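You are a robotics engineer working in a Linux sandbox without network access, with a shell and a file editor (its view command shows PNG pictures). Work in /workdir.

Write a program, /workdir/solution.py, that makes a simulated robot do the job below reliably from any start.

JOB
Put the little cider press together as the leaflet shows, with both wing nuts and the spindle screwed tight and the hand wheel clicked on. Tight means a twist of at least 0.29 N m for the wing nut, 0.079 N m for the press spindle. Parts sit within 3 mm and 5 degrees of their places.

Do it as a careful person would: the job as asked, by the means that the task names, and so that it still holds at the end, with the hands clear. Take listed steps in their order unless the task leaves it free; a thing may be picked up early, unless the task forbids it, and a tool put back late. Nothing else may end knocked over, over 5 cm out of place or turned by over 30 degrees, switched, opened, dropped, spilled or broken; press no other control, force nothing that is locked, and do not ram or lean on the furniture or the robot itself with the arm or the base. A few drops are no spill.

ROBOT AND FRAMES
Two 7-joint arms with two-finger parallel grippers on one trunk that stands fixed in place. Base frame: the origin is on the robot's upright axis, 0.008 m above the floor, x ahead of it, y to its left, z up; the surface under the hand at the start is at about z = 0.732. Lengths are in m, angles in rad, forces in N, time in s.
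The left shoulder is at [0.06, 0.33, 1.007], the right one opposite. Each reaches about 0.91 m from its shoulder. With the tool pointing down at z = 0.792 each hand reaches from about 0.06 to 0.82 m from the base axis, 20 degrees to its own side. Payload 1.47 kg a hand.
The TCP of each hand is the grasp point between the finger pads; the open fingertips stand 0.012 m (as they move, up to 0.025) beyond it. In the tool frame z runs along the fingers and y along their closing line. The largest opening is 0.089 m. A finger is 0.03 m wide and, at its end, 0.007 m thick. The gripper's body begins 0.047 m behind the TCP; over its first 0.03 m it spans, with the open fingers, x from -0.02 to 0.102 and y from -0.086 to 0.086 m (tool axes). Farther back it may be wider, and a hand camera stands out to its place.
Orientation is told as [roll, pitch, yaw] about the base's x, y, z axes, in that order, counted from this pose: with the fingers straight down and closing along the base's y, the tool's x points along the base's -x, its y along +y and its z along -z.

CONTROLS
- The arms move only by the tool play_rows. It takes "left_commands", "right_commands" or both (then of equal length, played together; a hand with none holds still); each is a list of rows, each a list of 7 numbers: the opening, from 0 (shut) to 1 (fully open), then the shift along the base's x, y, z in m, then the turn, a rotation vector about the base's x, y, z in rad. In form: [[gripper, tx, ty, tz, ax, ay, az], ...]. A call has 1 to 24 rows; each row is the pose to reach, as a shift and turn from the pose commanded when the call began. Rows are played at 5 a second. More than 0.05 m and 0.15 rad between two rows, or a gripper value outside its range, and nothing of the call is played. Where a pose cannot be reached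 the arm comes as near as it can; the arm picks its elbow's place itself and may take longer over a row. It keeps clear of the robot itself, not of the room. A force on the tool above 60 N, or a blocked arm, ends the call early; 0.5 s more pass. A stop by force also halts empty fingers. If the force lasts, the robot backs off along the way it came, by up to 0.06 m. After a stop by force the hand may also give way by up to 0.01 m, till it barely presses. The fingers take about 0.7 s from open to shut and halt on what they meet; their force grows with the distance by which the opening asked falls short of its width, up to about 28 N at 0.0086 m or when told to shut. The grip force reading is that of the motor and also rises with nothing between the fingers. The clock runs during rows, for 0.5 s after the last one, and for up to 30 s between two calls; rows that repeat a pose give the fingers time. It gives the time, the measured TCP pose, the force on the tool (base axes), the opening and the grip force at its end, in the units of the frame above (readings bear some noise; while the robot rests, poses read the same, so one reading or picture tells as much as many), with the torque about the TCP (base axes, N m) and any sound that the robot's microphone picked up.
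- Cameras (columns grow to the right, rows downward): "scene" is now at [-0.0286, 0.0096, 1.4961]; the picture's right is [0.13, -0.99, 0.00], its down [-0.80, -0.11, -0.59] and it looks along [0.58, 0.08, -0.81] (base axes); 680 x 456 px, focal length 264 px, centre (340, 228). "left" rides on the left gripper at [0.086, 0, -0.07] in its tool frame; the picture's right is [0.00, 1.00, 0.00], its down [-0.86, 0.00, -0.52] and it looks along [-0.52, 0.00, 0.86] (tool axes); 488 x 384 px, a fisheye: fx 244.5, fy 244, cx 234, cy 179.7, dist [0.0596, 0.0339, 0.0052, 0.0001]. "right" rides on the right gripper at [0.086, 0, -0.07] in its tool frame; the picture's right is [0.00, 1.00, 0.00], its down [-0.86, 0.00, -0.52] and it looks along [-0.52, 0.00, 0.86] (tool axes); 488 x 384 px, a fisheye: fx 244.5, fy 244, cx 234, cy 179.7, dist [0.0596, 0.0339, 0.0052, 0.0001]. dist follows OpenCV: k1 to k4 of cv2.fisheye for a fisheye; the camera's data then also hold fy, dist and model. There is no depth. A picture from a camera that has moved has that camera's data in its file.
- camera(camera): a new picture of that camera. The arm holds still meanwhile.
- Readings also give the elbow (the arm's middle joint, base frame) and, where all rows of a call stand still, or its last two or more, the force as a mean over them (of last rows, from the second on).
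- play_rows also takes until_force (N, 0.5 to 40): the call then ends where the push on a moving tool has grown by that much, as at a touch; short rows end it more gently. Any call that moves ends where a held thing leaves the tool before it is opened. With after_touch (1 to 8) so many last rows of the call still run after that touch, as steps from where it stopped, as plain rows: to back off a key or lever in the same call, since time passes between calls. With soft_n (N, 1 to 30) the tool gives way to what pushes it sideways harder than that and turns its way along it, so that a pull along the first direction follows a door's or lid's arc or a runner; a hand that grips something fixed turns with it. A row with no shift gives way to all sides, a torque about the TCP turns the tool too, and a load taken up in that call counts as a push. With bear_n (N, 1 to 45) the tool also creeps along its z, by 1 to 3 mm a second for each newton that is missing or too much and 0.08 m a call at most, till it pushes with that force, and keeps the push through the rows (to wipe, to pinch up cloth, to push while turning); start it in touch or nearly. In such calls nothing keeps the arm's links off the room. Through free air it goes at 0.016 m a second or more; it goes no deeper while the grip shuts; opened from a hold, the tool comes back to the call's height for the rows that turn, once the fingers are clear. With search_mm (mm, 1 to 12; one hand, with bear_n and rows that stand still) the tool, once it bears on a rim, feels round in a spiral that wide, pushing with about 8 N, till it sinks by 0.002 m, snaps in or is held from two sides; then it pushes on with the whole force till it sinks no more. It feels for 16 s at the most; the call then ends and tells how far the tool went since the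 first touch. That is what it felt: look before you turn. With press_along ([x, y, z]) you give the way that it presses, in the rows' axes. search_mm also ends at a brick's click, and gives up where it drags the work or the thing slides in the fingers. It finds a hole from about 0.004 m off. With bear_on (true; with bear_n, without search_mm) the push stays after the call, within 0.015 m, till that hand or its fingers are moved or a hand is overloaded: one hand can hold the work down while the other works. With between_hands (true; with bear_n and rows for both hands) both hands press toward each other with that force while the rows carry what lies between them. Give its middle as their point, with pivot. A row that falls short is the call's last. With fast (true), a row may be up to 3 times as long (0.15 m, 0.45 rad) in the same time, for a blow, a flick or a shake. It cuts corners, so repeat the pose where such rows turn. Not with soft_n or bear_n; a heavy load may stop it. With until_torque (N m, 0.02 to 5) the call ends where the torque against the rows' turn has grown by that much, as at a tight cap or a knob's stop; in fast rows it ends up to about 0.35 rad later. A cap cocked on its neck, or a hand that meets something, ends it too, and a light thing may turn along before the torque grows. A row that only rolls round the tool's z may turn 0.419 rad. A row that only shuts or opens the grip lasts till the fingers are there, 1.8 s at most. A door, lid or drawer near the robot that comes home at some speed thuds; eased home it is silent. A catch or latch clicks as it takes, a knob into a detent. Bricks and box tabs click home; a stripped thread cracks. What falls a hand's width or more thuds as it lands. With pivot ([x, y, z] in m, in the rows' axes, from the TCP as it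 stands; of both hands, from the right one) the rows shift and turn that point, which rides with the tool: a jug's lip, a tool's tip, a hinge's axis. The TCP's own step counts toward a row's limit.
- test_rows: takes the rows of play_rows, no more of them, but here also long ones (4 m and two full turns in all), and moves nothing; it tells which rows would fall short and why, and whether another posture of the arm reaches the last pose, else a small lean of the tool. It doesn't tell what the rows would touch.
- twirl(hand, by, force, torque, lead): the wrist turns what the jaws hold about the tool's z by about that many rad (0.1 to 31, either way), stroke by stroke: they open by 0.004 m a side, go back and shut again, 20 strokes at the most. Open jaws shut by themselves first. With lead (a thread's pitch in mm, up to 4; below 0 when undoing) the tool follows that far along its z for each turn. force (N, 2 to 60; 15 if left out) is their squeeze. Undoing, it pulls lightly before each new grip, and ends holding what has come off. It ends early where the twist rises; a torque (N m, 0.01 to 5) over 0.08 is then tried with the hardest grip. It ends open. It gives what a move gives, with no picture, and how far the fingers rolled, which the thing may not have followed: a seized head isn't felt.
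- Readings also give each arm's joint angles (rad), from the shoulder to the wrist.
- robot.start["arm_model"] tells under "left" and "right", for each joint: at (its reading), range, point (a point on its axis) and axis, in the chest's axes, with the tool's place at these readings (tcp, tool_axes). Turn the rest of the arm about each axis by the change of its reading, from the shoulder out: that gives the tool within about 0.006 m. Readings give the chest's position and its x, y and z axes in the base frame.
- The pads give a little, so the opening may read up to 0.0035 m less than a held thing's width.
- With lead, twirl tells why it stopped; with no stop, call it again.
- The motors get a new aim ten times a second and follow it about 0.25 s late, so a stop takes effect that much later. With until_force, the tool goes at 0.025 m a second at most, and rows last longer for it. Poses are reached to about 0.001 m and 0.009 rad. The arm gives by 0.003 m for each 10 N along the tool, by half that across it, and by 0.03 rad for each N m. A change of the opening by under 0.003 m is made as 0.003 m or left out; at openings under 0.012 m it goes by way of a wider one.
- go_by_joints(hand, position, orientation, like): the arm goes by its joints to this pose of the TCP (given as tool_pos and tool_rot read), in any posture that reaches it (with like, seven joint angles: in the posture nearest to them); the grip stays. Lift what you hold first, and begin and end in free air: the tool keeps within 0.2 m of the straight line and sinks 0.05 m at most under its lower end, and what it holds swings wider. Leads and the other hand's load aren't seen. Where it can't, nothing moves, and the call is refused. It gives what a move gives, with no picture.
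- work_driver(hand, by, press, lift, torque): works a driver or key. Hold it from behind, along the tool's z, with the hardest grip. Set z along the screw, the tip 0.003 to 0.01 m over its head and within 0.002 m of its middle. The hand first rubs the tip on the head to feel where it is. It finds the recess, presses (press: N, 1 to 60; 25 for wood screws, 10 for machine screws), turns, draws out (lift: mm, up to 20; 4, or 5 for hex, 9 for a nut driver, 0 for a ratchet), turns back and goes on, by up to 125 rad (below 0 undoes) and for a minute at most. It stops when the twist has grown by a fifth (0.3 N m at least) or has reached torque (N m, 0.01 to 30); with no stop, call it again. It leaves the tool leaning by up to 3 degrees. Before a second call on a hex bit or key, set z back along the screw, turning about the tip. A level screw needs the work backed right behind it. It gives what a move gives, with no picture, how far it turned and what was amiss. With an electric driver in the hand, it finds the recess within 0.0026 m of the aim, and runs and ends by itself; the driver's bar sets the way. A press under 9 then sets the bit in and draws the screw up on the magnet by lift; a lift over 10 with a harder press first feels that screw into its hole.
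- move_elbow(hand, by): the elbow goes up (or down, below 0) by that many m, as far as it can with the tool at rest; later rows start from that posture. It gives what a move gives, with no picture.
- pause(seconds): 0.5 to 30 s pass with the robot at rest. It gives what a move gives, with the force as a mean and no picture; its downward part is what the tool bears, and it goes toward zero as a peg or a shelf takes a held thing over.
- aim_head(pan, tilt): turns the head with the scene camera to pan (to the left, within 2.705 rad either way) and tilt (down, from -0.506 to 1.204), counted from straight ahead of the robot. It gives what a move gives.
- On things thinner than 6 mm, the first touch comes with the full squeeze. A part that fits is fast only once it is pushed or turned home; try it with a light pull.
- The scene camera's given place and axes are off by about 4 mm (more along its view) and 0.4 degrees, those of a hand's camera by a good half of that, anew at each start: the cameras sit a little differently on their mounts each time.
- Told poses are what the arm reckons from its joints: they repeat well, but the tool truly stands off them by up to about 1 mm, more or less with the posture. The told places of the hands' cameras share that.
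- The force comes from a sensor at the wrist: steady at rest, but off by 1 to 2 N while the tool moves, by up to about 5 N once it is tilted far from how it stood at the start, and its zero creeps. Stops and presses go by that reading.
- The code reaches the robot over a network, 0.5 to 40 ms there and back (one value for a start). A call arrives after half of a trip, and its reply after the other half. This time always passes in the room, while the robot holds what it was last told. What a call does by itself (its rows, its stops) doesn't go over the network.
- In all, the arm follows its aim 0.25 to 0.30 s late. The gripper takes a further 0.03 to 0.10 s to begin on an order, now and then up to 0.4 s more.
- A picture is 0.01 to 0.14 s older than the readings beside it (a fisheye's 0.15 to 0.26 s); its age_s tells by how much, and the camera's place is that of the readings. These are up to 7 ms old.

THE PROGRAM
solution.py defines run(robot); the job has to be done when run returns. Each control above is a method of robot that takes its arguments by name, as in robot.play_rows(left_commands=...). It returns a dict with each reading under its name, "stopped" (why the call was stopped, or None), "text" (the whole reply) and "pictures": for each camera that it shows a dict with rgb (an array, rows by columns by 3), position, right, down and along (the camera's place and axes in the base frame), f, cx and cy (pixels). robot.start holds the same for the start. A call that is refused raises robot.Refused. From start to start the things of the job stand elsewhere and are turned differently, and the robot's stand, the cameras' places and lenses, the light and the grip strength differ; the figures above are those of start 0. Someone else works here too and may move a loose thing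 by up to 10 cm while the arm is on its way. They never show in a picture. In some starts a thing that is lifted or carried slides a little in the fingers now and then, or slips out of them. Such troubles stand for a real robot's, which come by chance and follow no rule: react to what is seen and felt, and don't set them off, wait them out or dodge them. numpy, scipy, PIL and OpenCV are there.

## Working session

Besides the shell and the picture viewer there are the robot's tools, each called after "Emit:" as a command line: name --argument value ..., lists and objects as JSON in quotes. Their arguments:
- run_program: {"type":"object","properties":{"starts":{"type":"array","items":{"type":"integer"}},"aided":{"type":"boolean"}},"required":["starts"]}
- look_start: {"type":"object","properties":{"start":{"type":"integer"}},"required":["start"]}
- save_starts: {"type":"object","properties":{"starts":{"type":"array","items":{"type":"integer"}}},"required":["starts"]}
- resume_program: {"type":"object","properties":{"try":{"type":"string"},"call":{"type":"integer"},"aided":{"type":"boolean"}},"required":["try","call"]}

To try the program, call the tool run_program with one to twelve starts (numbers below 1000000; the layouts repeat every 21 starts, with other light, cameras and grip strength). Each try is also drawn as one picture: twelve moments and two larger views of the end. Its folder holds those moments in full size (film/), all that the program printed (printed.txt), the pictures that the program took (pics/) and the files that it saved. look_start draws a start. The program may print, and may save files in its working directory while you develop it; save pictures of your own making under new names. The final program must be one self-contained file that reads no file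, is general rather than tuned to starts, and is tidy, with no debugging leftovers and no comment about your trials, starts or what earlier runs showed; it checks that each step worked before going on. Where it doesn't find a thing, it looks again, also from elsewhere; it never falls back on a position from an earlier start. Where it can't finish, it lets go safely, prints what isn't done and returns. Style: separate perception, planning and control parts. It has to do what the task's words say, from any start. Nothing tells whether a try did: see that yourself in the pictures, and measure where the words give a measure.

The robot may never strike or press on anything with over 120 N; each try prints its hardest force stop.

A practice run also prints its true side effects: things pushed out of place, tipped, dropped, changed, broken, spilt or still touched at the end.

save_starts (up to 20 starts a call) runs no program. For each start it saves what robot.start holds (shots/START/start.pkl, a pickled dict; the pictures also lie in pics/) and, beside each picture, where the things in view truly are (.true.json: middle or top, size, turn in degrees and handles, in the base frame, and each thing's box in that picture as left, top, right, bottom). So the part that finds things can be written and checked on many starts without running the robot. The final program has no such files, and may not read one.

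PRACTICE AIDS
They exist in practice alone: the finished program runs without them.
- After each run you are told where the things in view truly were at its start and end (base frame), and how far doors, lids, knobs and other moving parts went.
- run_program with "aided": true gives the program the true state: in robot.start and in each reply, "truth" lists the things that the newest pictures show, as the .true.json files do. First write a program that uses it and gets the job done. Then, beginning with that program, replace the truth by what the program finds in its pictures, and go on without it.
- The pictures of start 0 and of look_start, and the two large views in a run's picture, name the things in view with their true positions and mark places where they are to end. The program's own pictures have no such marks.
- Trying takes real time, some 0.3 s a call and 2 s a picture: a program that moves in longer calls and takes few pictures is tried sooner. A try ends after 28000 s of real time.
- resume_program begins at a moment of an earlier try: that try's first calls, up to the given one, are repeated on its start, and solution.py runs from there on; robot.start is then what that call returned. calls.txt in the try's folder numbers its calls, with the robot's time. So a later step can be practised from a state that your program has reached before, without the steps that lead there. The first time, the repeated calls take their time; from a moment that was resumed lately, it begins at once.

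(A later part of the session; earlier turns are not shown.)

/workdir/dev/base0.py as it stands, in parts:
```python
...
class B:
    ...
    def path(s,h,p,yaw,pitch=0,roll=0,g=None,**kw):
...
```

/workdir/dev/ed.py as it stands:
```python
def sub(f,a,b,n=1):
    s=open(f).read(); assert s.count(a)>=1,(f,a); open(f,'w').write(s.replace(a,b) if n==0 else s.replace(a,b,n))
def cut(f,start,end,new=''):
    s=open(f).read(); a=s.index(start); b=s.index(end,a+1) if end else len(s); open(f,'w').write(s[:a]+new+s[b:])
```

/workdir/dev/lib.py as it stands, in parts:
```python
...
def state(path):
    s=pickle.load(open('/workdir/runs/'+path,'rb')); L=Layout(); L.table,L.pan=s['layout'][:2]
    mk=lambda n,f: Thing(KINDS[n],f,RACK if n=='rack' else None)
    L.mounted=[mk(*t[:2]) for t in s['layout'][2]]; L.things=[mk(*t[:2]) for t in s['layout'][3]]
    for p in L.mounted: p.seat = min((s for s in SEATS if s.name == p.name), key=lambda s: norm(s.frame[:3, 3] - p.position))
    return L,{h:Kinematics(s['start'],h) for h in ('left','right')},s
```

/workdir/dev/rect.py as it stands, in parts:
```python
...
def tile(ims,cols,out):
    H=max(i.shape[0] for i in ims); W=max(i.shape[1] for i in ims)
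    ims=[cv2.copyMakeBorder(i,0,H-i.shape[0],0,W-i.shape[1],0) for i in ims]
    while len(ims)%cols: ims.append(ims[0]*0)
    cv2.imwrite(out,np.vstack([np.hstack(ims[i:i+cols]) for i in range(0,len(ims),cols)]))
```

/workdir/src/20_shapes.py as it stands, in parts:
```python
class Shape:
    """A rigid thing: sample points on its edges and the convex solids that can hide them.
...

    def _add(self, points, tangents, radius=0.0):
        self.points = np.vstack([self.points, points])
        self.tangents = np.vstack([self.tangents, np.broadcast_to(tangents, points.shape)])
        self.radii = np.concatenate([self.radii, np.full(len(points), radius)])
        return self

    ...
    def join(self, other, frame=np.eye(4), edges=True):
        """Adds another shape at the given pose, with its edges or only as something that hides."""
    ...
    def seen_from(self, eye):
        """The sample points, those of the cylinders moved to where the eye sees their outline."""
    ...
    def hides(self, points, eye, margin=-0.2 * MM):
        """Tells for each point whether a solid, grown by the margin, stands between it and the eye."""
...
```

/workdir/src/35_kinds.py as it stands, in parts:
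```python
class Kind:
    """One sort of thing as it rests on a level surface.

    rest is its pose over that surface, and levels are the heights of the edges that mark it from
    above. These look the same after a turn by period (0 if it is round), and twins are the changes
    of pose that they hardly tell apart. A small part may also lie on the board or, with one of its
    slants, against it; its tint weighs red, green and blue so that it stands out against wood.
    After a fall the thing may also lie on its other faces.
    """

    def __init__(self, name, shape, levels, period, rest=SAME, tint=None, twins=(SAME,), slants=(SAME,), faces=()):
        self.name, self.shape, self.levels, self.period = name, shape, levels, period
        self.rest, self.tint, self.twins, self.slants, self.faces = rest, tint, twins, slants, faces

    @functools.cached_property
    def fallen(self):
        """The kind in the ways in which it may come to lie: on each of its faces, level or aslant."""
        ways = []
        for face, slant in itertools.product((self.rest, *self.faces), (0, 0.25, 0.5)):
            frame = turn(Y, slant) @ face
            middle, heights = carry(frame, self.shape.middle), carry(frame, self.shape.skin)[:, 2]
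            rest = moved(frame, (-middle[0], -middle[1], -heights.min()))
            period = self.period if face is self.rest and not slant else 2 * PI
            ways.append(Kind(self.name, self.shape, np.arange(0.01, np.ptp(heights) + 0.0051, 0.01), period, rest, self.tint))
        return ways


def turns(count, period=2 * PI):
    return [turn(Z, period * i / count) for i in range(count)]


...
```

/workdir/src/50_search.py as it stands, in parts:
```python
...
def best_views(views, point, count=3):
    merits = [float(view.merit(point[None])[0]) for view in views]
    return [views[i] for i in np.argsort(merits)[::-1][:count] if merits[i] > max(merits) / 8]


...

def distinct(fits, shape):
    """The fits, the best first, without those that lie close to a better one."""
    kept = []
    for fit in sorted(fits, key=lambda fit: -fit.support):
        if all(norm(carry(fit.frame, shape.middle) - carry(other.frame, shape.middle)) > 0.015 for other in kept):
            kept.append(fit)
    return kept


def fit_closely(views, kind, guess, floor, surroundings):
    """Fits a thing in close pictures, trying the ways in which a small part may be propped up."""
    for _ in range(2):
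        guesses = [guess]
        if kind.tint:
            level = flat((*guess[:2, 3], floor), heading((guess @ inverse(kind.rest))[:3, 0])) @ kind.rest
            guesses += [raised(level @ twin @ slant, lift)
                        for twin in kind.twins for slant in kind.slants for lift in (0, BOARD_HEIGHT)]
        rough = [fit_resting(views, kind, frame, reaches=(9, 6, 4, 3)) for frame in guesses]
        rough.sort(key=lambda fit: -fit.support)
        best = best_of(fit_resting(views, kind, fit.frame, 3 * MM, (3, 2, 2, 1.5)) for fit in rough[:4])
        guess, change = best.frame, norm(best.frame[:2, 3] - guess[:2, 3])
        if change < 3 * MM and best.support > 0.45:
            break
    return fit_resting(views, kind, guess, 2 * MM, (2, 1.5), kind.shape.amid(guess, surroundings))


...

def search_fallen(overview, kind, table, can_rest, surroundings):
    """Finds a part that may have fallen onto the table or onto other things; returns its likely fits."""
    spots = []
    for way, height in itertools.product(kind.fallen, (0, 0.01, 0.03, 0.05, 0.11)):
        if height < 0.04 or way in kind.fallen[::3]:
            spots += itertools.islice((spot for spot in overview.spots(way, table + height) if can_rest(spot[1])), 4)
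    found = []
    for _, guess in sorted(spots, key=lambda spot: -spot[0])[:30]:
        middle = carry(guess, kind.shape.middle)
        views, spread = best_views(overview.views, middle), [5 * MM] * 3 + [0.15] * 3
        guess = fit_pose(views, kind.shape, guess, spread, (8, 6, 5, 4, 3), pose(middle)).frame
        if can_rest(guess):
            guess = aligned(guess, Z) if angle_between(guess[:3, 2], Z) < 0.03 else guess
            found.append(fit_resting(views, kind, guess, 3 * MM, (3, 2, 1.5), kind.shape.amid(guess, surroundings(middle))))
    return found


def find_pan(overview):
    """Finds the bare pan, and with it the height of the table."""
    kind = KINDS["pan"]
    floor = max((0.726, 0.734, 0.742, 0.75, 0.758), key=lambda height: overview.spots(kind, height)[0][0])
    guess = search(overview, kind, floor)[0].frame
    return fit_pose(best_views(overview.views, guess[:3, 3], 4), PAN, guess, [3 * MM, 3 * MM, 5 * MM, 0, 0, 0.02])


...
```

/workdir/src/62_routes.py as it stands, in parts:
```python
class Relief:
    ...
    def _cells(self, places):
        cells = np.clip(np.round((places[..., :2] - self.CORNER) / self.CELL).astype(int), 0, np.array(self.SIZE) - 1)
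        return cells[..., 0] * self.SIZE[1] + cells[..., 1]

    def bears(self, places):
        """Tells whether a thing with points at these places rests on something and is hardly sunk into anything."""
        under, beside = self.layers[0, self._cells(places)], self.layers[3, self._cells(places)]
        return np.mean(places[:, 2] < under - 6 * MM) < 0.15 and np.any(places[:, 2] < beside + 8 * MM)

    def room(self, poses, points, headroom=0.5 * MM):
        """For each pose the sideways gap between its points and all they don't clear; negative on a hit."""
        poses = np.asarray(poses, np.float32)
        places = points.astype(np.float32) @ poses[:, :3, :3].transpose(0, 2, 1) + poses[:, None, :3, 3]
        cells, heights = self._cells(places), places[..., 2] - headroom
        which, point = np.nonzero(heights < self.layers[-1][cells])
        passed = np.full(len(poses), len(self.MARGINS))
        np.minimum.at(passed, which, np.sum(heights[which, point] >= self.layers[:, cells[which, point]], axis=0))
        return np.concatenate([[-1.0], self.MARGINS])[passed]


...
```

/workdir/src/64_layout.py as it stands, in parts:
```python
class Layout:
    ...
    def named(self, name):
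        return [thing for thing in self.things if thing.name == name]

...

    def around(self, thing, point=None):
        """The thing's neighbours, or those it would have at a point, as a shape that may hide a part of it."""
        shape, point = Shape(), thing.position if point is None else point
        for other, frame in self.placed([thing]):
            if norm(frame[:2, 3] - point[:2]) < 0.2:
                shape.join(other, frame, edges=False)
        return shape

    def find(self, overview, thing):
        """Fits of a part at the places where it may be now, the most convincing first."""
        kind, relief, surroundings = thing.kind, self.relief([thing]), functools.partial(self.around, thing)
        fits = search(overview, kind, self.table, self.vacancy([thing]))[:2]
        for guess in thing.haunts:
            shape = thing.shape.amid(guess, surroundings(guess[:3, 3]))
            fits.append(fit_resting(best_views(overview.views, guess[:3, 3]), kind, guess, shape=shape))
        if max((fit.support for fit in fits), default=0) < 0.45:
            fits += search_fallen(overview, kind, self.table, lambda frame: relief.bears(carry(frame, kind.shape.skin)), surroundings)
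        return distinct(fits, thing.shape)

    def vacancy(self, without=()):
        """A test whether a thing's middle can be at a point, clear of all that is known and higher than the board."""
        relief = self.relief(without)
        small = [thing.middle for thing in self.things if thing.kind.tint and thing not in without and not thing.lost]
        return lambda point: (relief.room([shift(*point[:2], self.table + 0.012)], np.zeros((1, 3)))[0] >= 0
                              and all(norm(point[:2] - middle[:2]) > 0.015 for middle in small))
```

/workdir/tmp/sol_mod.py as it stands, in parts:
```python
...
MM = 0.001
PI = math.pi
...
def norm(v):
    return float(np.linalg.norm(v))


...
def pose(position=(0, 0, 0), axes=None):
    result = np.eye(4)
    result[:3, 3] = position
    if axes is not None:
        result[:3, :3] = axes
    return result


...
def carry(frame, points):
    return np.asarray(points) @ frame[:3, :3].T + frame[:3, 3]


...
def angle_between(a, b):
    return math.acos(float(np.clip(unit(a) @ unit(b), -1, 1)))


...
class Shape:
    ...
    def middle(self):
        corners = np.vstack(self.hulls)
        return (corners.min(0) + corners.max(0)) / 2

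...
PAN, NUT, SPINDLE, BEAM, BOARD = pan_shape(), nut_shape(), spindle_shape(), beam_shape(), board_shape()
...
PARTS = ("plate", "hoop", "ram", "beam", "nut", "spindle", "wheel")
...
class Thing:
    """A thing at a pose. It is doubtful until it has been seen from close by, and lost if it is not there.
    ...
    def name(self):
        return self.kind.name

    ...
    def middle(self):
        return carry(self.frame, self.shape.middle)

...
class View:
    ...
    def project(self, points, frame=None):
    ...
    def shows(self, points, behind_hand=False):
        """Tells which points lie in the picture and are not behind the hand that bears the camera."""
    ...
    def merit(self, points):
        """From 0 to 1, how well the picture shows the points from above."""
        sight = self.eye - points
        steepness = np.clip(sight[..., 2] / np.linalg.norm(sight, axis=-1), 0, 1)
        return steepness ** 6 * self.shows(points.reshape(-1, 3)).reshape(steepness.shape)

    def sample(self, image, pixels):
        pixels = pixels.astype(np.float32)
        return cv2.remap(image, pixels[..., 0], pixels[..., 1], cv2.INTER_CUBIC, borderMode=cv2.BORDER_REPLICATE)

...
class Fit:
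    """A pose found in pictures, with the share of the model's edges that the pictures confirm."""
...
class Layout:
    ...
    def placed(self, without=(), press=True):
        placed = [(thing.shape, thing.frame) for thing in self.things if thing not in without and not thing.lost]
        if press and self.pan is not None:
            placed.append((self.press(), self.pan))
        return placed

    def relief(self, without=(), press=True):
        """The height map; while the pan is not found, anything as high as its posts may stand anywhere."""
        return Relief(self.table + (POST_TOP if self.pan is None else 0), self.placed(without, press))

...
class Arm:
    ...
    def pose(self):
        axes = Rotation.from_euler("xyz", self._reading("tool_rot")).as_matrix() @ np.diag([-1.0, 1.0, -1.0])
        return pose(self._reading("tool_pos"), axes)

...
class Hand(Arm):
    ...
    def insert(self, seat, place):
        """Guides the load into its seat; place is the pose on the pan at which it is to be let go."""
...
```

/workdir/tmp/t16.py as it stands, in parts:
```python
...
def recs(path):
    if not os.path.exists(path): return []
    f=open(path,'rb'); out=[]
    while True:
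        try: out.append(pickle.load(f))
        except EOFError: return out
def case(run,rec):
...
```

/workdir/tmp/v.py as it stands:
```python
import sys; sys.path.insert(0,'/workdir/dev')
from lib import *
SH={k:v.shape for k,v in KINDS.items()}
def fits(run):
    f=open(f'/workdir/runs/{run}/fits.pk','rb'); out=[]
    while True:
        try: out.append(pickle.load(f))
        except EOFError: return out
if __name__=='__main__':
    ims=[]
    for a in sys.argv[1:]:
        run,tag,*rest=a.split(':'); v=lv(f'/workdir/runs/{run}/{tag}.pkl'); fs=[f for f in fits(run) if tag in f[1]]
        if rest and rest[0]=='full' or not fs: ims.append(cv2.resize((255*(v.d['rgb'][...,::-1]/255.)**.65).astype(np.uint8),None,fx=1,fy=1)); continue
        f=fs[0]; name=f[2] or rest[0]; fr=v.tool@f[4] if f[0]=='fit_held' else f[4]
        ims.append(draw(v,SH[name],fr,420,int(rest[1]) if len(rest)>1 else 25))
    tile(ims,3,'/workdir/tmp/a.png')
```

View /workdir/tmp/a.png

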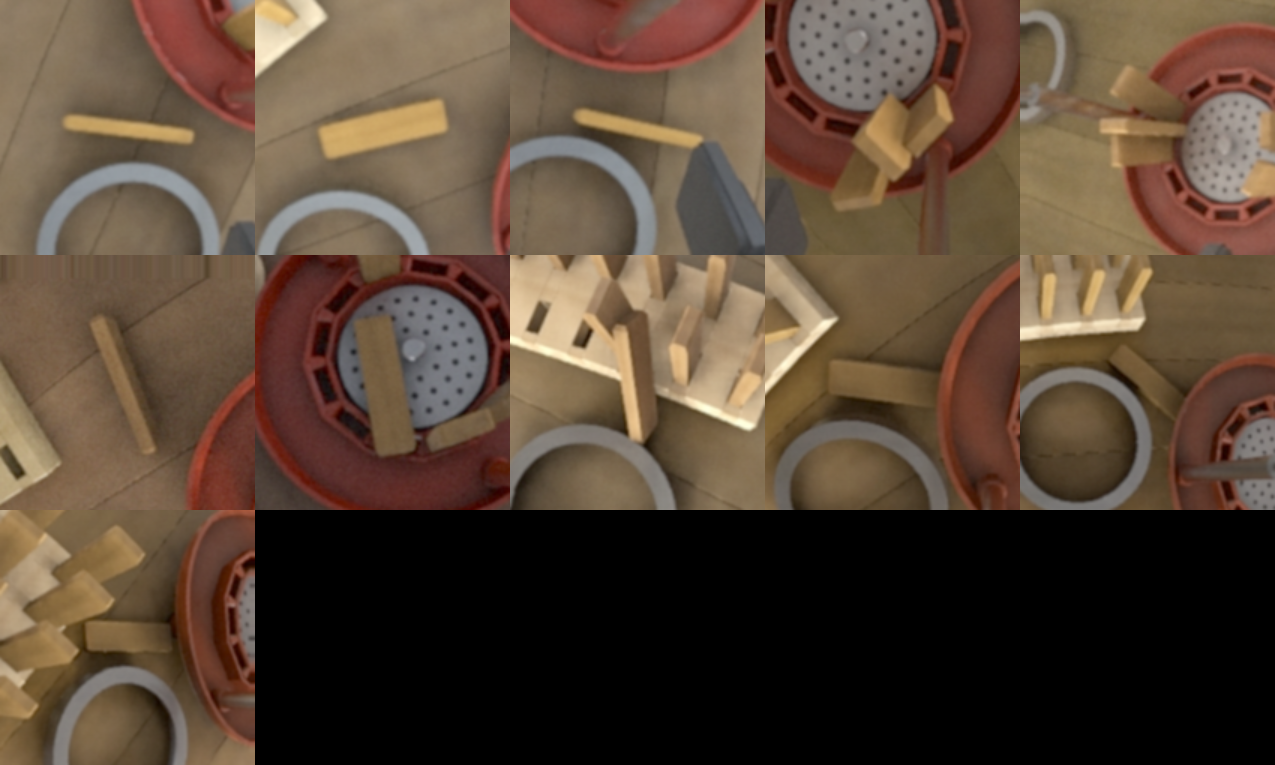

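```bash
cd /workdir && grep -A22 "find v0366l" runs/034_start35/printed.txt | cut -c1-140 | grep -v elbow; echo ------; grep -A16 "find v0195l" runs/034_start42/printed.txt | cut -c1-140| grep -v elbow; echo ...; awk '/== #/{n++} n>=9' runs/034_start42/printed.txt | grep -v "lower\|elbow" | cut -c1-140 | head -24
```

```text
   find v0366l 0.63 [455. 174. 746.] tilt 89; 0.35 [468. 176. 757.] tilt 112;
   fit_closely stave v0372l v0374l sup 0.66 n 244 at [404.6 173.3 747.3] d [-0.   0.4  1.8] [ 1.7 -0.2  0.5]
   fit_closely hoop v0376l v0378l sup 0.80 n 478 at [493.  269.1 733.5] d [ 0.1 -0.6  0.9] [0. 0. 0.]
   fit_resting hoop v0382l sup 0.75 n 234 at [493.  269.5 733.5] d [-0.   0.3  0. ] [0. 0. 0.]
   #385 lower 5N left -0.2 dxy [0.5 0.4] F [ 0.3 -0.6  0. ]
   #386 shut 13.6 F [ 0.1 -0.9  0.1] tilt 0
   fit_held  v0391l sup 0.58 n 159 at [ 1.  69.5 31.6] d [ 0.4  1.  -0.6] [-0.7  0.3 -0. ]
   #392 lower 3N left 0.6 dxy [ 0.3 -0.3] F [ 0.3 -0.7 -0.1]
   fit_resting stave v0398l sup 0.63 n 111 at [404.7 173.4 747.8] d [0.1 0.1 0.4] [-0.8  0.3 -0.3]
   #400 lower 5N left 0.2 dxy [0.9 0.1] F [0.5 0.1 0.1]
   #401 shut 0.0 F [ 0.5 -0.1  0. ] tilt 43
Trouble: the fingers did not get hold of the stave.
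== #403 mounting the stave t=834 real=686
   fit_closely stave v0406l v0408l sup 0.36 n 222 at [407.6 173.1 750.1] d [ 2.9 -0.3  2.3] [-0.3  3.9  3.5]
   fit_resting stave v0412l sup 0.22 n 95 at [407.6 173.6 750. ] d [-0.1  0.5 -0.1] [-0.4 -0.1  0.4]
Trouble: the stave is not where it was.
== #413 mounting the stave t=852 real=698
   fit_closely stave v0416l v0418l sup 0.32 n 229 at [415.8 173.4 743.2] d [ 8.2  0.2 -6.8] [-1.8 -5.4  0.2]
   fit_resting stave v0422l sup 0.24 n 132 at [415.9 173.  743.2] d [ 0.1 -0.3 -0. ] [ 0.1 -0.   1.1]
Trouble: the stave is not where it was.
FAILED mounting the stave
FINAL [(7, 65.6, 180)] 6 plate [-0.9  0.6 40. ] 0 hoop [-344.8    5.6   11. ] 0 ram [198.4 260.2  59. ] 0
............................................................................................................................................
------
   find v0195l 0.62 [549.  75. 779.] tilt 83; 0.50 [428.  81. 810.] tilt 32;
   fit_closely stave v0201l v0203l sup 0.64 n 253 at [531.7  27.9 774.9] d [-0.3 -0.4  2.4] [-2.6 -3.4 -0.7]
   fit_resting stave v0208l sup 0.64 n 82 at [532.1  27.6 773. ] d [ 0.3 -0.3 -1.9] [ 2.3  0.7 -0.2]
   #210 lower 5N left 0.1 dxy [ 0.1 -0.2] F [-0.1 -0.2  0.4]
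   #211 shut 0.0 F [-0.3  0.1  0.5] tilt 8
Trouble: the fingers did not get hold of the stave.
== #213 mounting the stave t=453 real=392
   fit_closely stave v0216l v0218l sup 0.52 n 252 at [527.   27.4 775.2] d [-5.1 -0.2  2.2] [-0.7  8.4  3.4]
   fit_resting stave v0222l sup 0.51 n 99 at [527.1  27.  774.9] d [ 0.1 -0.5 -0.3] [ 0.7  0.1 -0.2]
   #224 lower 5N left 0.6 dxy [ 0.1 -0.4] F [-1.2  0.3  2.4]
   #225 shut 26.5 F [ 0.6 -0.4  2.9] tilt 0
   fit_held  v0231l sup 0.38 n 68 at [-57.4  -0.2  26.7] d [ 0.2 -0.2 -0.9] [ 0.  -0.7  0.2]
   #232 lower 3N left 15.9 dxy [0.1 0.3] F [-0.4 -0.3  0.1]
   fit_closely stave v0237l v0239l sup 0.45 n 171 at [480.6 359.2 747.2] d [ 0.2 -1.9  0.1] [  0.    0.  -10.5]
   fit_resting stave v0241l sup 0.48 n 133 at [481.6 359.4 747.2] d [ 0.9  0.3 -0. ] [ 0.  -0.   1.5]
   #243 lower 5N left -1.1 dxy [ 0.2 -0.2] F [-0.1 -0.1  0.8]
   #244 shut 9.9 F [-0.4 -0.1  0.5] tilt 5
...
== #213 mounting the stave t=453 real=392
   fit_closely stave v0216l v0218l sup 0.52 n 252 at [527.   27.4 775.2] d [-5.1 -0.2  2.2] [-0.7  8.4  3.4]
   fit_resting stave v0222l sup 0.51 n 99 at [527.1  27.  774.9] d [ 0.1 -0.5 -0.3] [ 0.7  0.1 -0.2]
   #225 shut 26.5 F [ 0.6 -0.4  2.9] tilt 0
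   fit_held  v0231l sup 0.38 n 68 at [-57.4  -0.2  26.7] d [ 0.2 -0.2 -0.9] [ 0.  -0.7  0.2]
   fit_closely stave v0237l v0239l sup 0.45 n 171 at [480.6 359.2 747.2] d [ 0.2 -1.9  0.1] [  0.    0.  -10.5]
   fit_resting stave v0241l sup 0.48 n 133 at [481.6 359.4 747.2] d [ 0.9  0.3 -0. ] [ 0.  -0.   1.5]
   #244 shut 9.9 F [-0.4 -0.1  0.5] tilt 5
   fit_held  v0249l sup 0.80 n 54 at [  4.9  -0.3 102.3] d [ 4.7 -0.1 -0.2] [ 0.   2.7 -0.1]
   fit_press  v0249l sup 0.54 n 678 at [518.6  64.1 731.5] d [-0.3 -0.3 -0. ] [ 0.   0.  -0.5]
   fit_held  v0279l sup 0.64 n 54 at [  2.9   0.3 102.4] d [ 2.7  0.4 -0.1] [-0.1  1.2  0.2]
   fit_press  v0279l sup 0.53 n 679 at [519.   63.9 731.9] d [ 0.4 -0.3  0.4] [ 0.   0.  -0.1]
   fit_held  v0308l sup 0.40 n 54 at [ -0.9   0.6 102.8] d [-1.2  0.8  0.2] [-0.2 -0.6  0.3]
   fit_press  v0308l sup 0.55 n 709 at [518.6  63.8 731.6] d [-0.4 -0.1  0.1] [0.  0.  0.1]
   #334 search z 879.7
   fit_held  v0336l sup 0.22 n 56 at [  2.7   0.5 103.2] d [2.5 0.6 0.7] [-0.2  1.2  0.2]
   fit_press  v0336l sup 0.55 n 687 at [519.2  63.9 731.6] d [0.6 0.1 0.1] [0. 0. 0.]
   #362 search z 879.4
Trouble: the stave does not go in.
   fit_held  v0368l sup 0.68 n 54 at [  1.3   0.5 101.1] d [ 1.1  0.6 -1.4] [-0.2  1.   0.2]
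== #371 mounting the stave t=702 real=639
   fit_closely stave v0374l v0376l sup 0.38 n 168 at [481.4 333.2 749.2] d [0.7 1.4 0.4] [ 0. -0.  3.]
   fit_resting stave v0378l sup 0.65 n 95 at [481.  332.3 749.2] d [-0.4 -1.  -0. ] [-0.   0.  -0.9]
   #381 shut 9.9 F [-0.4  0.1  0.3] tilt 4
```

```bash
cd /workdir && cat > tmp/c.py <<'E'
import sys; sys.path.insert(0,'/workdir/tmp'); sys.path.insert(0,'/workdir/dev')
from t16 import *
run,a,b=sys.argv[1:4]
for r in recs(f'/workdir/runs/{run}/calls.pk'):
    if int(a)<=r[0]<=int(b): print(r[0],r[1][0],r[2],{k:(len(v) if 'commands' in k else v) for k,v in r[3].items() if k not in('like','position','orientation')},(r[4][:3,3]*1000).round(1),'z',r[4][:3,2].round(2),'F',r[6],'w %.1f'%(r[8]*1000),r[5].round(1) if len(sys.argv)>4 else '',str(r[9])[:70],[l[:150] for l in r[10] if not l.startswith(('truth','stopped'))])
E
python3 tmp/c.py 034_start42 229 234 j
```

```text
229 l play_rows {'left_commands': 6, 'until_force': 7} [481.3 383.3 811.6] z [-0.09 -0.99 -0.09] F [-0.5 -0.4 -0.1] w 26.5 [-0.4  0.9 -0.3  1.7  1.1  2.  -2.8] None []
230 l play_rows {'left_commands': 2} [481.1 382.7 811.6] z [-0.09 -0.99 -0.09] F [-0.6 -0.4 -0.2] w 26.5 [-0.4  0.9 -0.3  1.7  1.1  2.  -2.8] None []
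232 l play_rows {'left_commands': 12, 'until_force': 3} [481.6 382.5 806.7] z [-0.09 -0.99 -0.09] F [-0.4 -0.3  0.1] w 26.5 [-0.4  0.9 -0.3  1.7  1.1  2.  -2.8] stopped in row 4 (left hand): the force on the tool changed by as much []
233 l play_rows {'left_commands': 4} [481.5 382.5 806.8] z [-0.08 -0.99 -0.09] F [-0.5 -0.2  0. ] w 40.1 [-0.4  0.9 -0.3  1.7  1.1  2.  -2.8] None []
234 l play_rows {'left_commands': 4} [481.6 382.5 846.8] z [-0.08 -0.99 -0.09] F [-0.7  0.  -0.3] w 40.1 [-0.4  0.8 -0.3  1.7  1.1  2.  -2.8] None []
```

```bash
cd /workdir && cat > tmp/t17.py <<'E'
import sys; sys.path.insert(0,'/workdir/tmp'); sys.path.insert(0,'/workdir/dev')
from t16 import *
def core(shape):
    rng=np.random.default_rng(0); sizes=np.array([np.sort(np.ptp(h,axis=0))[1:].prod() for h in shape.hulls])
    hs=[shape.hulls[i] for i in rng.choice(len(sizes),24,p=sizes/sizes.sum())]
    return np.array([rng.dirichlet(np.full(len(h),2/len(h)))@h*.8+.2*h.mean(0) for h in hs])
def hover(run,tag,name):
    f=[f for f in fits(run) if f[0]=='fit_resting' and f[2]==name and len(f[1])==1 and f[1][0]<tag][-1]
    return lv(f'/workdir/runs/{run}/{f[1][0]}.pkl'),f[4]
def colour(v,shape,frame):
    P=carry(frame,core(shape)); P=P[v.shows(P)]
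    return np.median(np.log(v.sample(v.rgb,v.project(P)[None])[0]+10),0)
if __name__=='__main__':
  ims=[]
  for run in sys.argv[1:]:
    run=run.split('/')[-1]
    for rec in recs(f'/workdir/runs/{run}/finds.pk')[:1]:
        L,t,vs,c,T=case(run,rec); hv,fr=hover(run,rec[0][0],t.name); col=colour(hv,t.shape,fr); print(run,col)
        v=vs[0]; m=np.log(cv2.GaussianBlur(v.rgb,(0,0),1)+10)-col; ch=m-m.mean(2,keepdims=True)
        like=np.exp(-(ch**2).sum(2)/(2*.1**2)-m.mean(2)**2/(2*.5**2))
        ims+=[cv2.resize(np.hstack([v.d['rgb'][...,::-1],np.dstack([(like*255).astype(np.uint8)]*3)]),None,fx=.7,fy=.7)]
  tile(ims,2,'/workdir/tmp/a.png')
E
python3 tmp/t17.py runs/034_*
```

```text
034_start35 [4.96 4.63 3.9 ]
034_start37 [4.72 4.31 3.65]
034_start40 [4.69 4.27 3.73]
034_start42 [4.63 4.33 3.87]
034_start43 [4.77 4.45 4.05]
034_start45 [4.84 4.51 3.94]
```

View /workdir/tmp/a.png

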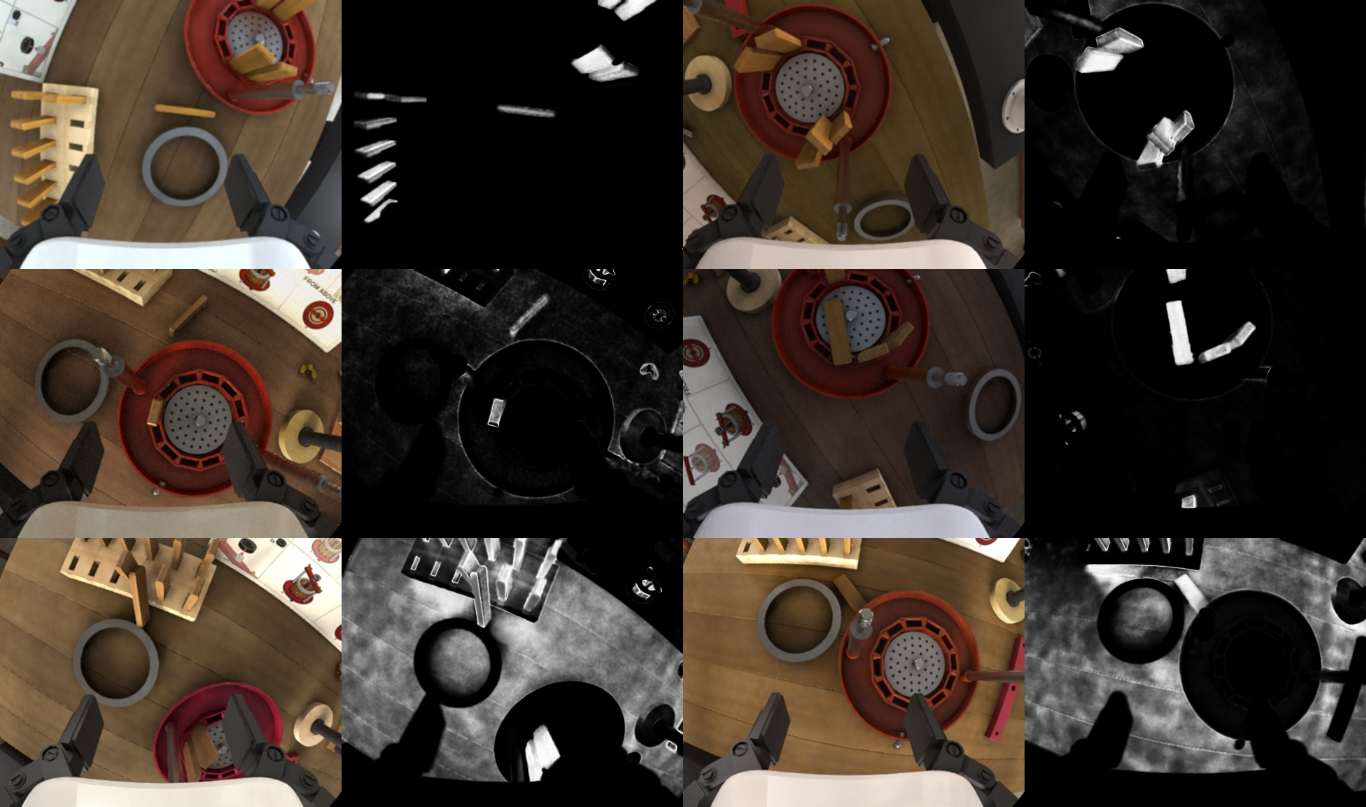

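```bash
cd /workdir && cat > src/52_hunt.py <<'E'
def colour_of(view, shape, frame):
    """The logarithm of the colour in which the picture shows a thing."""
    points = carry(frame, shape.core)
    shown = view.shows(points)
    pixels = view.project(points[shown] if shown.any() else points)
    return np.median(np.log(np.abs(view.sample(view.rgb, pixels[None])[0]) + 10), axis=0)


@functools.lru_cache(maxsize=None)
def aspects(shape, count=26):
    """Directions all round a shape, and for each a few edge points seen from there, with a step along their edges."""
    directions = Rotation.random(300, random_state=0).apply(Z)
    samples = []
    for eye in shape.middle + 0.28 * directions:
        points = shape.seen_from(eye)
        shown = np.nonzero(~shape.hides(points, eye))[0]
        shown = shown[np.linspace(0, len(shown) - 1, count).astype(int)]
        samples.append(np.vstack([points[shown], points[shown] + MM * shape.tangents[shown]]) - shape.middle)
    return directions, np.array(samples)


class Clues:
    """What a picture shows of a missing part: its colour, and edges that no known thing accounts for."""

    BINS = 12

    def __init__(self, view, colour, known):
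        self.view = view
        image = np.log(cv2.GaussianBlur(view.rgb, (0, 0), 0.8) + 10)
        self.likeness = np.exp(-100 * (image - colour).var(2) - 1.2 * (image - colour).mean(2) ** 2)
        slope = np.sum((cv2.Sobel(image, -1, 1, 0) + 1j * cv2.Sobel(image, -1, 0, 1)) ** 2, axis=2)
        strength = np.abs(slope) / (np.abs(slope) + 8 * np.median(np.abs(slope)) + 0.02)
        turned = np.angle(-slope) - (np.arange(self.BINS) * 2 * PI / self.BINS)[:, None, None]
        edges = strength * np.maximum(np.cos(turned), 0) ** 4
        points = known.seen_from(view.eye)
        shown = ~known.hides(points, view.eye) & view.shows(points)
        explained = np.zeros(edges.shape, bool)
        explained[self._index(view.project(points[shown]), view.project((points + MM * known.tangents)[shown]))] = True
        edges[ndimage.maximum_filter(explained, (3, 7, 7), mode=("wrap", "nearest", "nearest"))] = 0
        self.edges = {reach: ndimage.gaussian_filter(ndimage.maximum_filter(edges, (1, reach, reach)), (0, reach / 4, reach / 4))
                      for reach in (3, 5, 9)}

    def _index(self, pixels, ahead=None):
        """The rows and columns of the pixels, after the bins of the directions in which their edges run."""
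        height, width = self.likeness.shape
        cells = np.clip(np.round(pixels), 0, (width - 1, height - 1)).astype(int)
        if ahead is None:
            return cells[..., 1], cells[..., 0]
        way = ahead - pixels
        bins = np.round(np.arctan2(way[..., 1], way[..., 0]) * self.BINS / PI).astype(int) % self.BINS
        return bins, cells[..., 1], cells[..., 0]

    def colour_scores(self, places):
        return self.likeness[self._index(self.view.project(places))].mean(1) * self.view.shows(places.mean(1), True)

    def edge_scores(self, shape, axes, middles, reach):
        directions, samples = aspects(shape)
        nearest = np.argmax(((self.view.eye - middles)[:, None] @ axes)[:, 0] @ directions.T, axis=1)
        pixels = self.view.project(samples[nearest] @ axes.transpose(0, 2, 1) + middles[:, None])
        return self.edges[reach][self._index(*np.split(pixels, 2, axis=1))].mean(1)


class Hunt:
    """The search for a part that may lie in any way: many poses are drawn, and the likeliest are improved."""

    def __init__(self, views, thing, known, relief):
        self.views, self.kind, self.shape, self.relief = views, thing.kind, thing.shape, relief
        self.clues = [Clues(view, thing.colour, known) for view in views]
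        self.dice = np.random.default_rng(0)

    def scores(self, axes, middles, reach):
        """From 0 to 1, how well the pictures bear out each pose, allowing edges to be off by about reach pixels."""
        places = (self.shape.core - self.shape.middle) @ axes.transpose(0, 2, 1) + middles[:, None]
        scores = np.array([clues.colour_scores(places) for clues in self.clues])
        scores *= np.mean(places[..., 2] > self.relief.heights(places) - 4 * MM, axis=1) ** 2
        likely = np.sort(scores, axis=0)[-3:].mean(0) > 0.12
        scores = np.sqrt(scores) * likely
        scores[:, likely] *= [clues.edge_scores(self.shape, axes[likely], middles[likely], reach) for clues in self.clues]
        return np.sort(scores, axis=0)[-3:].mean(0)

    def draw(self, low, high, count):
        """Poses between two corners on the table, half of them level, whose lowest points rest on something."""
        dice, faces = self.dice, np.array([self.kind.rest, *self.kind.faces])[:, :3, :3]
        level = Rotation.from_rotvec(dice.uniform(-PI, PI, (count // 2, 1)) * Z).as_matrix() @ dice.choice(faces, count // 2)
        axes = np.concatenate([level, Rotation.random(count // 2, random_state=dice).as_matrix()])
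        middles = np.hstack([dice.uniform(low, high, (count, 2)), np.zeros((count, 1))])
        floors = self.relief.heights(middles + (axes @ dice.choice(self.shape.core - self.shape.middle, count)[..., None])[..., 0])
        middles[:, 2] = floors - (axes[:, 2] @ (np.vstack(self.shape.hulls) - self.shape.middle).T).min(1)
        return axes, middles

    def improve(self, axes, middles, reach, step):
        """For each pose the best of it and some others close by."""
        radius = np.linalg.norm(self.shape.core - self.shape.middle, axis=1).max()
        changes = self.dice.normal(0, step, (len(axes), 30, 6)) * (self.dice.random((len(axes), 30, 6)) < 0.4)
        changes[:, 0] = 0
        changes[:, 20:] *= 4
        middles = middles[:, None] + changes[..., :3] @ axes.transpose(0, 2, 1)
        axes = axes[:, None] @ Rotation.from_rotvec(changes[..., 3:].reshape(-1, 3) / radius).as_matrix().reshape(-1, 30, 3, 3)
        scores = self.scores(axes.reshape(-1, 3, 3), middles.reshape(-1, 3), reach).reshape(-1, 30)
        best = np.arange(len(axes)), scores.argmax(1)
        return axes[best], middles[best], scores[best]

    def run(self, low, high):
        """The likeliest poses between two corners on the table."""
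        lots = [self.draw(low, high, 20000) for _ in range(math.ceil(30 * np.prod(np.subtract(high, low)) ** 0.5))]
        scores = np.concatenate([self.scores(*lot, 9) for lot in lots])
        axes, middles = (np.concatenate(column) for column in zip(*lots))
        for count, reach, step in [(600, 9, 3 * MM)] * 2 + [(300, 9, 3 * MM)] * 3 + [(150, 5, 2 * MM)] * 4 + [(80, 3, MM)] * 5:
            best = np.argsort(-scores)[:count]
            axes, middles, scores = self.improve(axes[best], middles[best], reach, step)
        return [Fit(pose(middle, turned) @ pose(-self.shape.middle), score, 0) for turned, middle, score in zip(axes, middles, scores)]


E
cat > tmp/e.py <<'E'
import sys; sys.path.insert(0,'dev')
from ed import *
sub('src/20_shapes.py','''    def _add(self''','''    @functools.cached_property
    def core(self):
        """A few points spread through the inside of the finished shape."""
        dice, sizes = np.random.default_rng(0), np.array([np.sort(np.ptp(hull, axis=0))[1:].prod() for hull in self.hulls])
        hulls = [self.hulls[i] for i in np.searchsorted(np.cumsum(sizes), (np.arange(12) + 0.5) / 12 * sizes.sum())]
        return np.array([0.8 * dice.dirichlet(np.full(len(hull), 1.5 / len(hull))) @ hull + 0.2 * hull.mean(0) for hull in hulls])

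    def _add(self''')
cut('src/62_routes.py','    def bears(','    def room(','''    def heights(self, places):
        return self.layers[0, self._cells(places)]

''')
cut('src/35_kinds.py','\n    @functools.cached_property\n    def fallen','\n\ndef turns(','')
cut('src/50_search.py','def search_fallen(','def find_pan(','')
E
python3 tmp/e.py; cat > tmp/t18.py <<'E'
import sys; sys.path.insert(0,'/workdir/tmp'); sys.path.insert(0,'/workdir/dev')
from t17 import *
ims=[]
for run in sys.argv[1:]:
    run=run.split('/')[-1]
    for rec in recs(f'/workdir/runs/{run}/finds.pk'):
        L,t,vs,c,T=case(run,rec); hv,fr=hover(run,rec[0][0],t.name); t.colour=colour_of(hv,t.shape,fr)
        known=Shape()
        for s,f in L.placed([t]): known.join(s,f)
        t0=time.time(); H=Hunt(vs,t,known,L.relief([t])); t1=time.time()
        F=distinct(H.run(*((c,c+.36) if len(vs)<5 else ((0.18, -0.62), (1.0, 0.8)))),t.shape)
        print(run,rec[0][0],'%.1f %.1f s'%(t1-t0,time.time()-t1),*['%.2f d%.0f'%(f.support,norm(carry(f.frame,t.shape.middle)-T['centre'])*1000) for f in F[:4]])
        v=max(vs,key=lambda v:v.merit(np.array([T['centre']]))[0]); ims.append(draw(v,t.shape,F[0].frame,250,30))
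tile(ims,6,'/workdir/tmp/a.png')
E
python3 tmp/t18.py runs/034_*
```

```text
034_start35 v0233l 0.9 2.2 s 0.67 d8 0.63 d12
034_start35 v0301l 0.9 2.3 s 0.89 d2
034_start35 v0366l 0.8 2.3 s 0.72 d2
034_start37 v0216l 0.8 3.4 s 0.42 d2 0.40 d21 0.33 d25
034_start37 v0244r 2.0 11.0 s 0.43 d20 0.39 d22 0.38 d31 0.36 d34
034_start40 v0152l 0.9 3.3 s 0.60 d4
034_start42 v0195l 0.9 2.5 s 0.64 d1
034_start43 v0152l 0.9 4.5 s 0.59 d2 0.43 d14
034_start45 v0117l 0.8 3.8 s 0.68 d5
034_start45 v0131r 1.9 17.1 s 0.64 d4 0.49 d26
034_start45 v0169l 0.8 4.5 s 0.41 d251 0.40 d206 0.39 d211 0.39 d178
```

```bash
cd /workdir && cat > tmp/e.py <<'E'
import sys; sys.path.insert(0,'dev')
from ed import *
f='src/52_hunt.py'
sub(f,'''its colour, and edges that no known thing accounts for."""''','''its colour and edges, where no known thing accounts for them."""''')
sub(f,'def __init__(self, view, colour, known):','def __init__(self, view, colour, known, fellows):')
sub(f,'''        slope = np.sum(''','''        share = np.ones_like(self.likeness)
        for hull in fellows.hulls:
            cv2.fillConvexPoly(share, cv2.convexHull(np.round(view.project(hull)).astype(np.int32)), 0.3)
        self.likeness *= cv2.erode(share, np.ones((3, 3)))
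        slope = np.sum(''')
sub(f,'def __init__(self, views, thing, known, relief):','def __init__(self, views, thing, known, fellows, relief):')
sub(f,'thing.colour, known)','thing.colour, known, fellows)')
sub(f,'self.views, self.kind, self.shape, self.relief = views, thing.kind','self.kind, self.shape, self.relief = thing.kind')
cut(f,'        return [Fit(pose(middle, turned)',None,'''        best = np.argmax(scores)
        return pose(middles[best], axes[best]) @ pose(-self.shape.middle), scores[best]


''')
sub(f,'The likeliest poses between two corners on the table.','The likeliest pose between two corners on the table, and its score.')
cut('src/50_search.py','def distinct(','def fit_closely(','')
cut('src/64_layout.py','    def around(','    def vacancy','''    def around(self, thing, point=None):
        """The thing's neighbours, or those it would have at a point, as a shape that may hide a part of it."""
        shape, point = Shape(), thing.position if point is None else point
        for other, frame in self.placed([thing]):
            if norm(frame[:2, 3] - point[:2]) < 0.2:
                shape.join(other, frame, edges=False)
        return shape

    def hunt(self, views, thing, low, high):
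        """The likeliest pose of a missing part between two corners on the table, and its score."""
        known, fellows = Shape(), Shape()
        for shape, frame in self.placed([thing], press=False) + [(PAN, self.pan)] + [
                (part.shape, self.pan @ part.frame) for part in self.mounted]:
            known.join(shape, frame)
            if shape is thing.shape:
                fellows.join(shape, frame)
        return Hunt(views, thing, known, fellows, self.relief([thing])).run(low, high)

''')
E
python3 tmp/e.py; cat > tmp/t18.py <<'E'
import sys; sys.path.insert(0,'/workdir/tmp'); sys.path.insert(0,'/workdir/dev')
from t17 import *
ims=[]
for run in sys.argv[1:]:
    run=run.split('/')[-1]
    for rec in recs(f'/workdir/runs/{run}/finds.pk'):
        L,t,vs,c,T=case(run,rec); hv,fr=hover(run,rec[0][0],t.name); t.colour=colour_of(hv,t.shape,fr)
        area=(c,c+.36) if len(vs)<5 else ((0.18, -0.62), (1.0, 0.8))
        f,s=L.hunt(vs,t,*area); L.things.append(Thing(t.kind,f)); f2,s2=L.hunt(vs,t,*area)
        print(run,rec[0][0],'%.2f d%.0f'%(s,norm(carry(f,t.shape.middle)-T['centre'])*1000),'false %.2f d%.0f'%(s2,norm(carry(f2,t.shape.middle)-T['centre'])*1000))
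E
cat > tmp/t19.py <<'E'
import sys; sys.path.insert(0,'/workdir/tmp'); sys.path.insert(0,'/workdir/dev')
from t17 import *
for run in sys.argv[1:]:
    run=run.split('/')[-1]; st=sorted(glob.glob(f'/workdir/runs/{run}/state*.pk'))[1]; L,K,s=state(st[14:])
    vs=[lv(f) for f in sorted(glob.glob(f'/workdir/runs/{run}/v*.pkl')) if f[-9:-5]<=st[-7:-3]]; out=[]
    for t in [t for t in L.things if t.name in PARTS]+L.named('stave')[4:5]:
        bv=best_views(vs,t.middle); t.colour=colour_of(bv[0],t.shape,t.frame); c=t.middle[:2]+.05
        bv=sorted(vs,key=lambda v:-v.merit(t.middle[None])[0])[:3]
        f,sc=L.hunt(bv,t,c-.18,c+.18); u=Thing(t.kind,t.frame); u.colour=t.colour; f2,s2=L.hunt(bv,u,c-.18,c+.18)
        out.append('%s %.2f d%.0f a%.0f f%.2f'%(t.name[:3],sc,norm(carry(f,t.shape.middle)-t.middle)*1000,np.degrees(angle_between(f[:3,2],t.frame[:3,2])),s2))
    print(run[-2:],*out,sep=' | ',flush=True)
E
export OMP_NUM_THREADS=1; (python3 tmp/t18.py runs/034_* > tmp/o1.txt 2>&1 &) ; python3 tmp/t19.py runs/032_start{35,36,37,38,39,40}; cat tmp/o1.txt
```

```text
35 | hoo 0.89 d9 a1 f0.23 | ram 0.62 d5 a1 f0.19 | pla 0.31 d12 a167 f0.29 | bea 0.86 d3 a3 f0.32 | whe 0.83 d2 a6 f0.10 | spi 0.65 d5 a3 f0.26 | nut 0.65 d4 a4 f0.13 | nut 0.59 d2 a29 f0.14 | sta 0.44 d19 a171 f0.15
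36 | hoo 0.76 d4 a3 f0.37 | ram 0.63 d2 a3 f0.22 | pla 0.66 d12 a176 f0.30 | bea 0.82 d2 a1 f0.28 | whe 0.70 d5 a3 f0.54 | spi 0.60 d3 a3 f0.24 | nut 0.56 d3 a4 f0.09 | nut 0.35 d10 a82 f0.00 | sta 0.41 d9 a2 f0.21
37 | hoo 0.88 d8 a1 f0.23 | ram 0.68 d7 a1 f0.22 | pla 0.62 d4 a177 f0.16 | bea 0.78 d7 a2 f0.19 | whe 0.73 d6 a7 f0.14 | spi 0.57 d8 a1 f0.23 | nut 0.63 d8 a5 f0.17 | nut 0.64 d9 a3 f0.20 | sta 0.42 d9 a3 f0.32
38 | hoo 0.80 d2 a1 f0.27 | ram 0.64 d3 a1 f0.19 | pla 0.93 d13 a178 f0.21 | bea 0.76 d4 a11 f0.29 | whe 0.83 d3 a4 f0.12 | spi 0.50 d3 a2 f0.21 | nut 0.51 d2 a18 f0.09 | nut 0.54 d4 a14 f0.10 | sta 0.40 d6 a24 f0.22
39 | hoo 0.91 d8 a3 f0.26 | ram 0.64 d3 a1 f0.25 | pla 0.63 d8 a175 f0.16 | bea 0.80 d6 a10 f0.30 | whe 0.53 d6 a3 f0.12 | spi 0.67 d3 a2 f0.25 | nut 0.69 d4 a14 f0.11 | nut 0.54 d4 a14 f0.07 | sta 0.55 d9 a178 f0.27
40 | hoo 0.76 d3 a1 f0.23 | ram 0.58 d7 a1 f0.20 | pla 0.78 d11 a172 f0.26 | bea 0.79 d6 a6 f0.20 | whe 0.78 d3 a2 f0.17 | spi 0.67 d4 a3 f0.25 | nut 0.75 d4 a4 f0.11 | nut 0.70 d3 a6 f0.24 | sta 0.50 d2 a179 f0.25
034_start35 v0233l 0.67 d3 false 0.16 d144
034_start35 v0301l 0.88 d2 false 0.14 d13
034_start35 v0366l 0.72 d1 false 0.12 d161
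034_start37 v0216l 0.27 d50 false 0.27 d2
034_start37 v0244r 0.26 d29 false 0.25 d34
034_start40 v0152l 0.60 d4 false 0.21 d321
034_start42 v0195l 0.63 d2 false 0.24 d203
034_start43 v0152l 0.54 d2 false 0.30 d259
034_start45 v0117l 0.68 d5 false 0.31 d233
034_start45 v0131r 0.64 d3 false 0.44 d311
034_start45 v0169l 0.40 d226 false 0.37 d343
```

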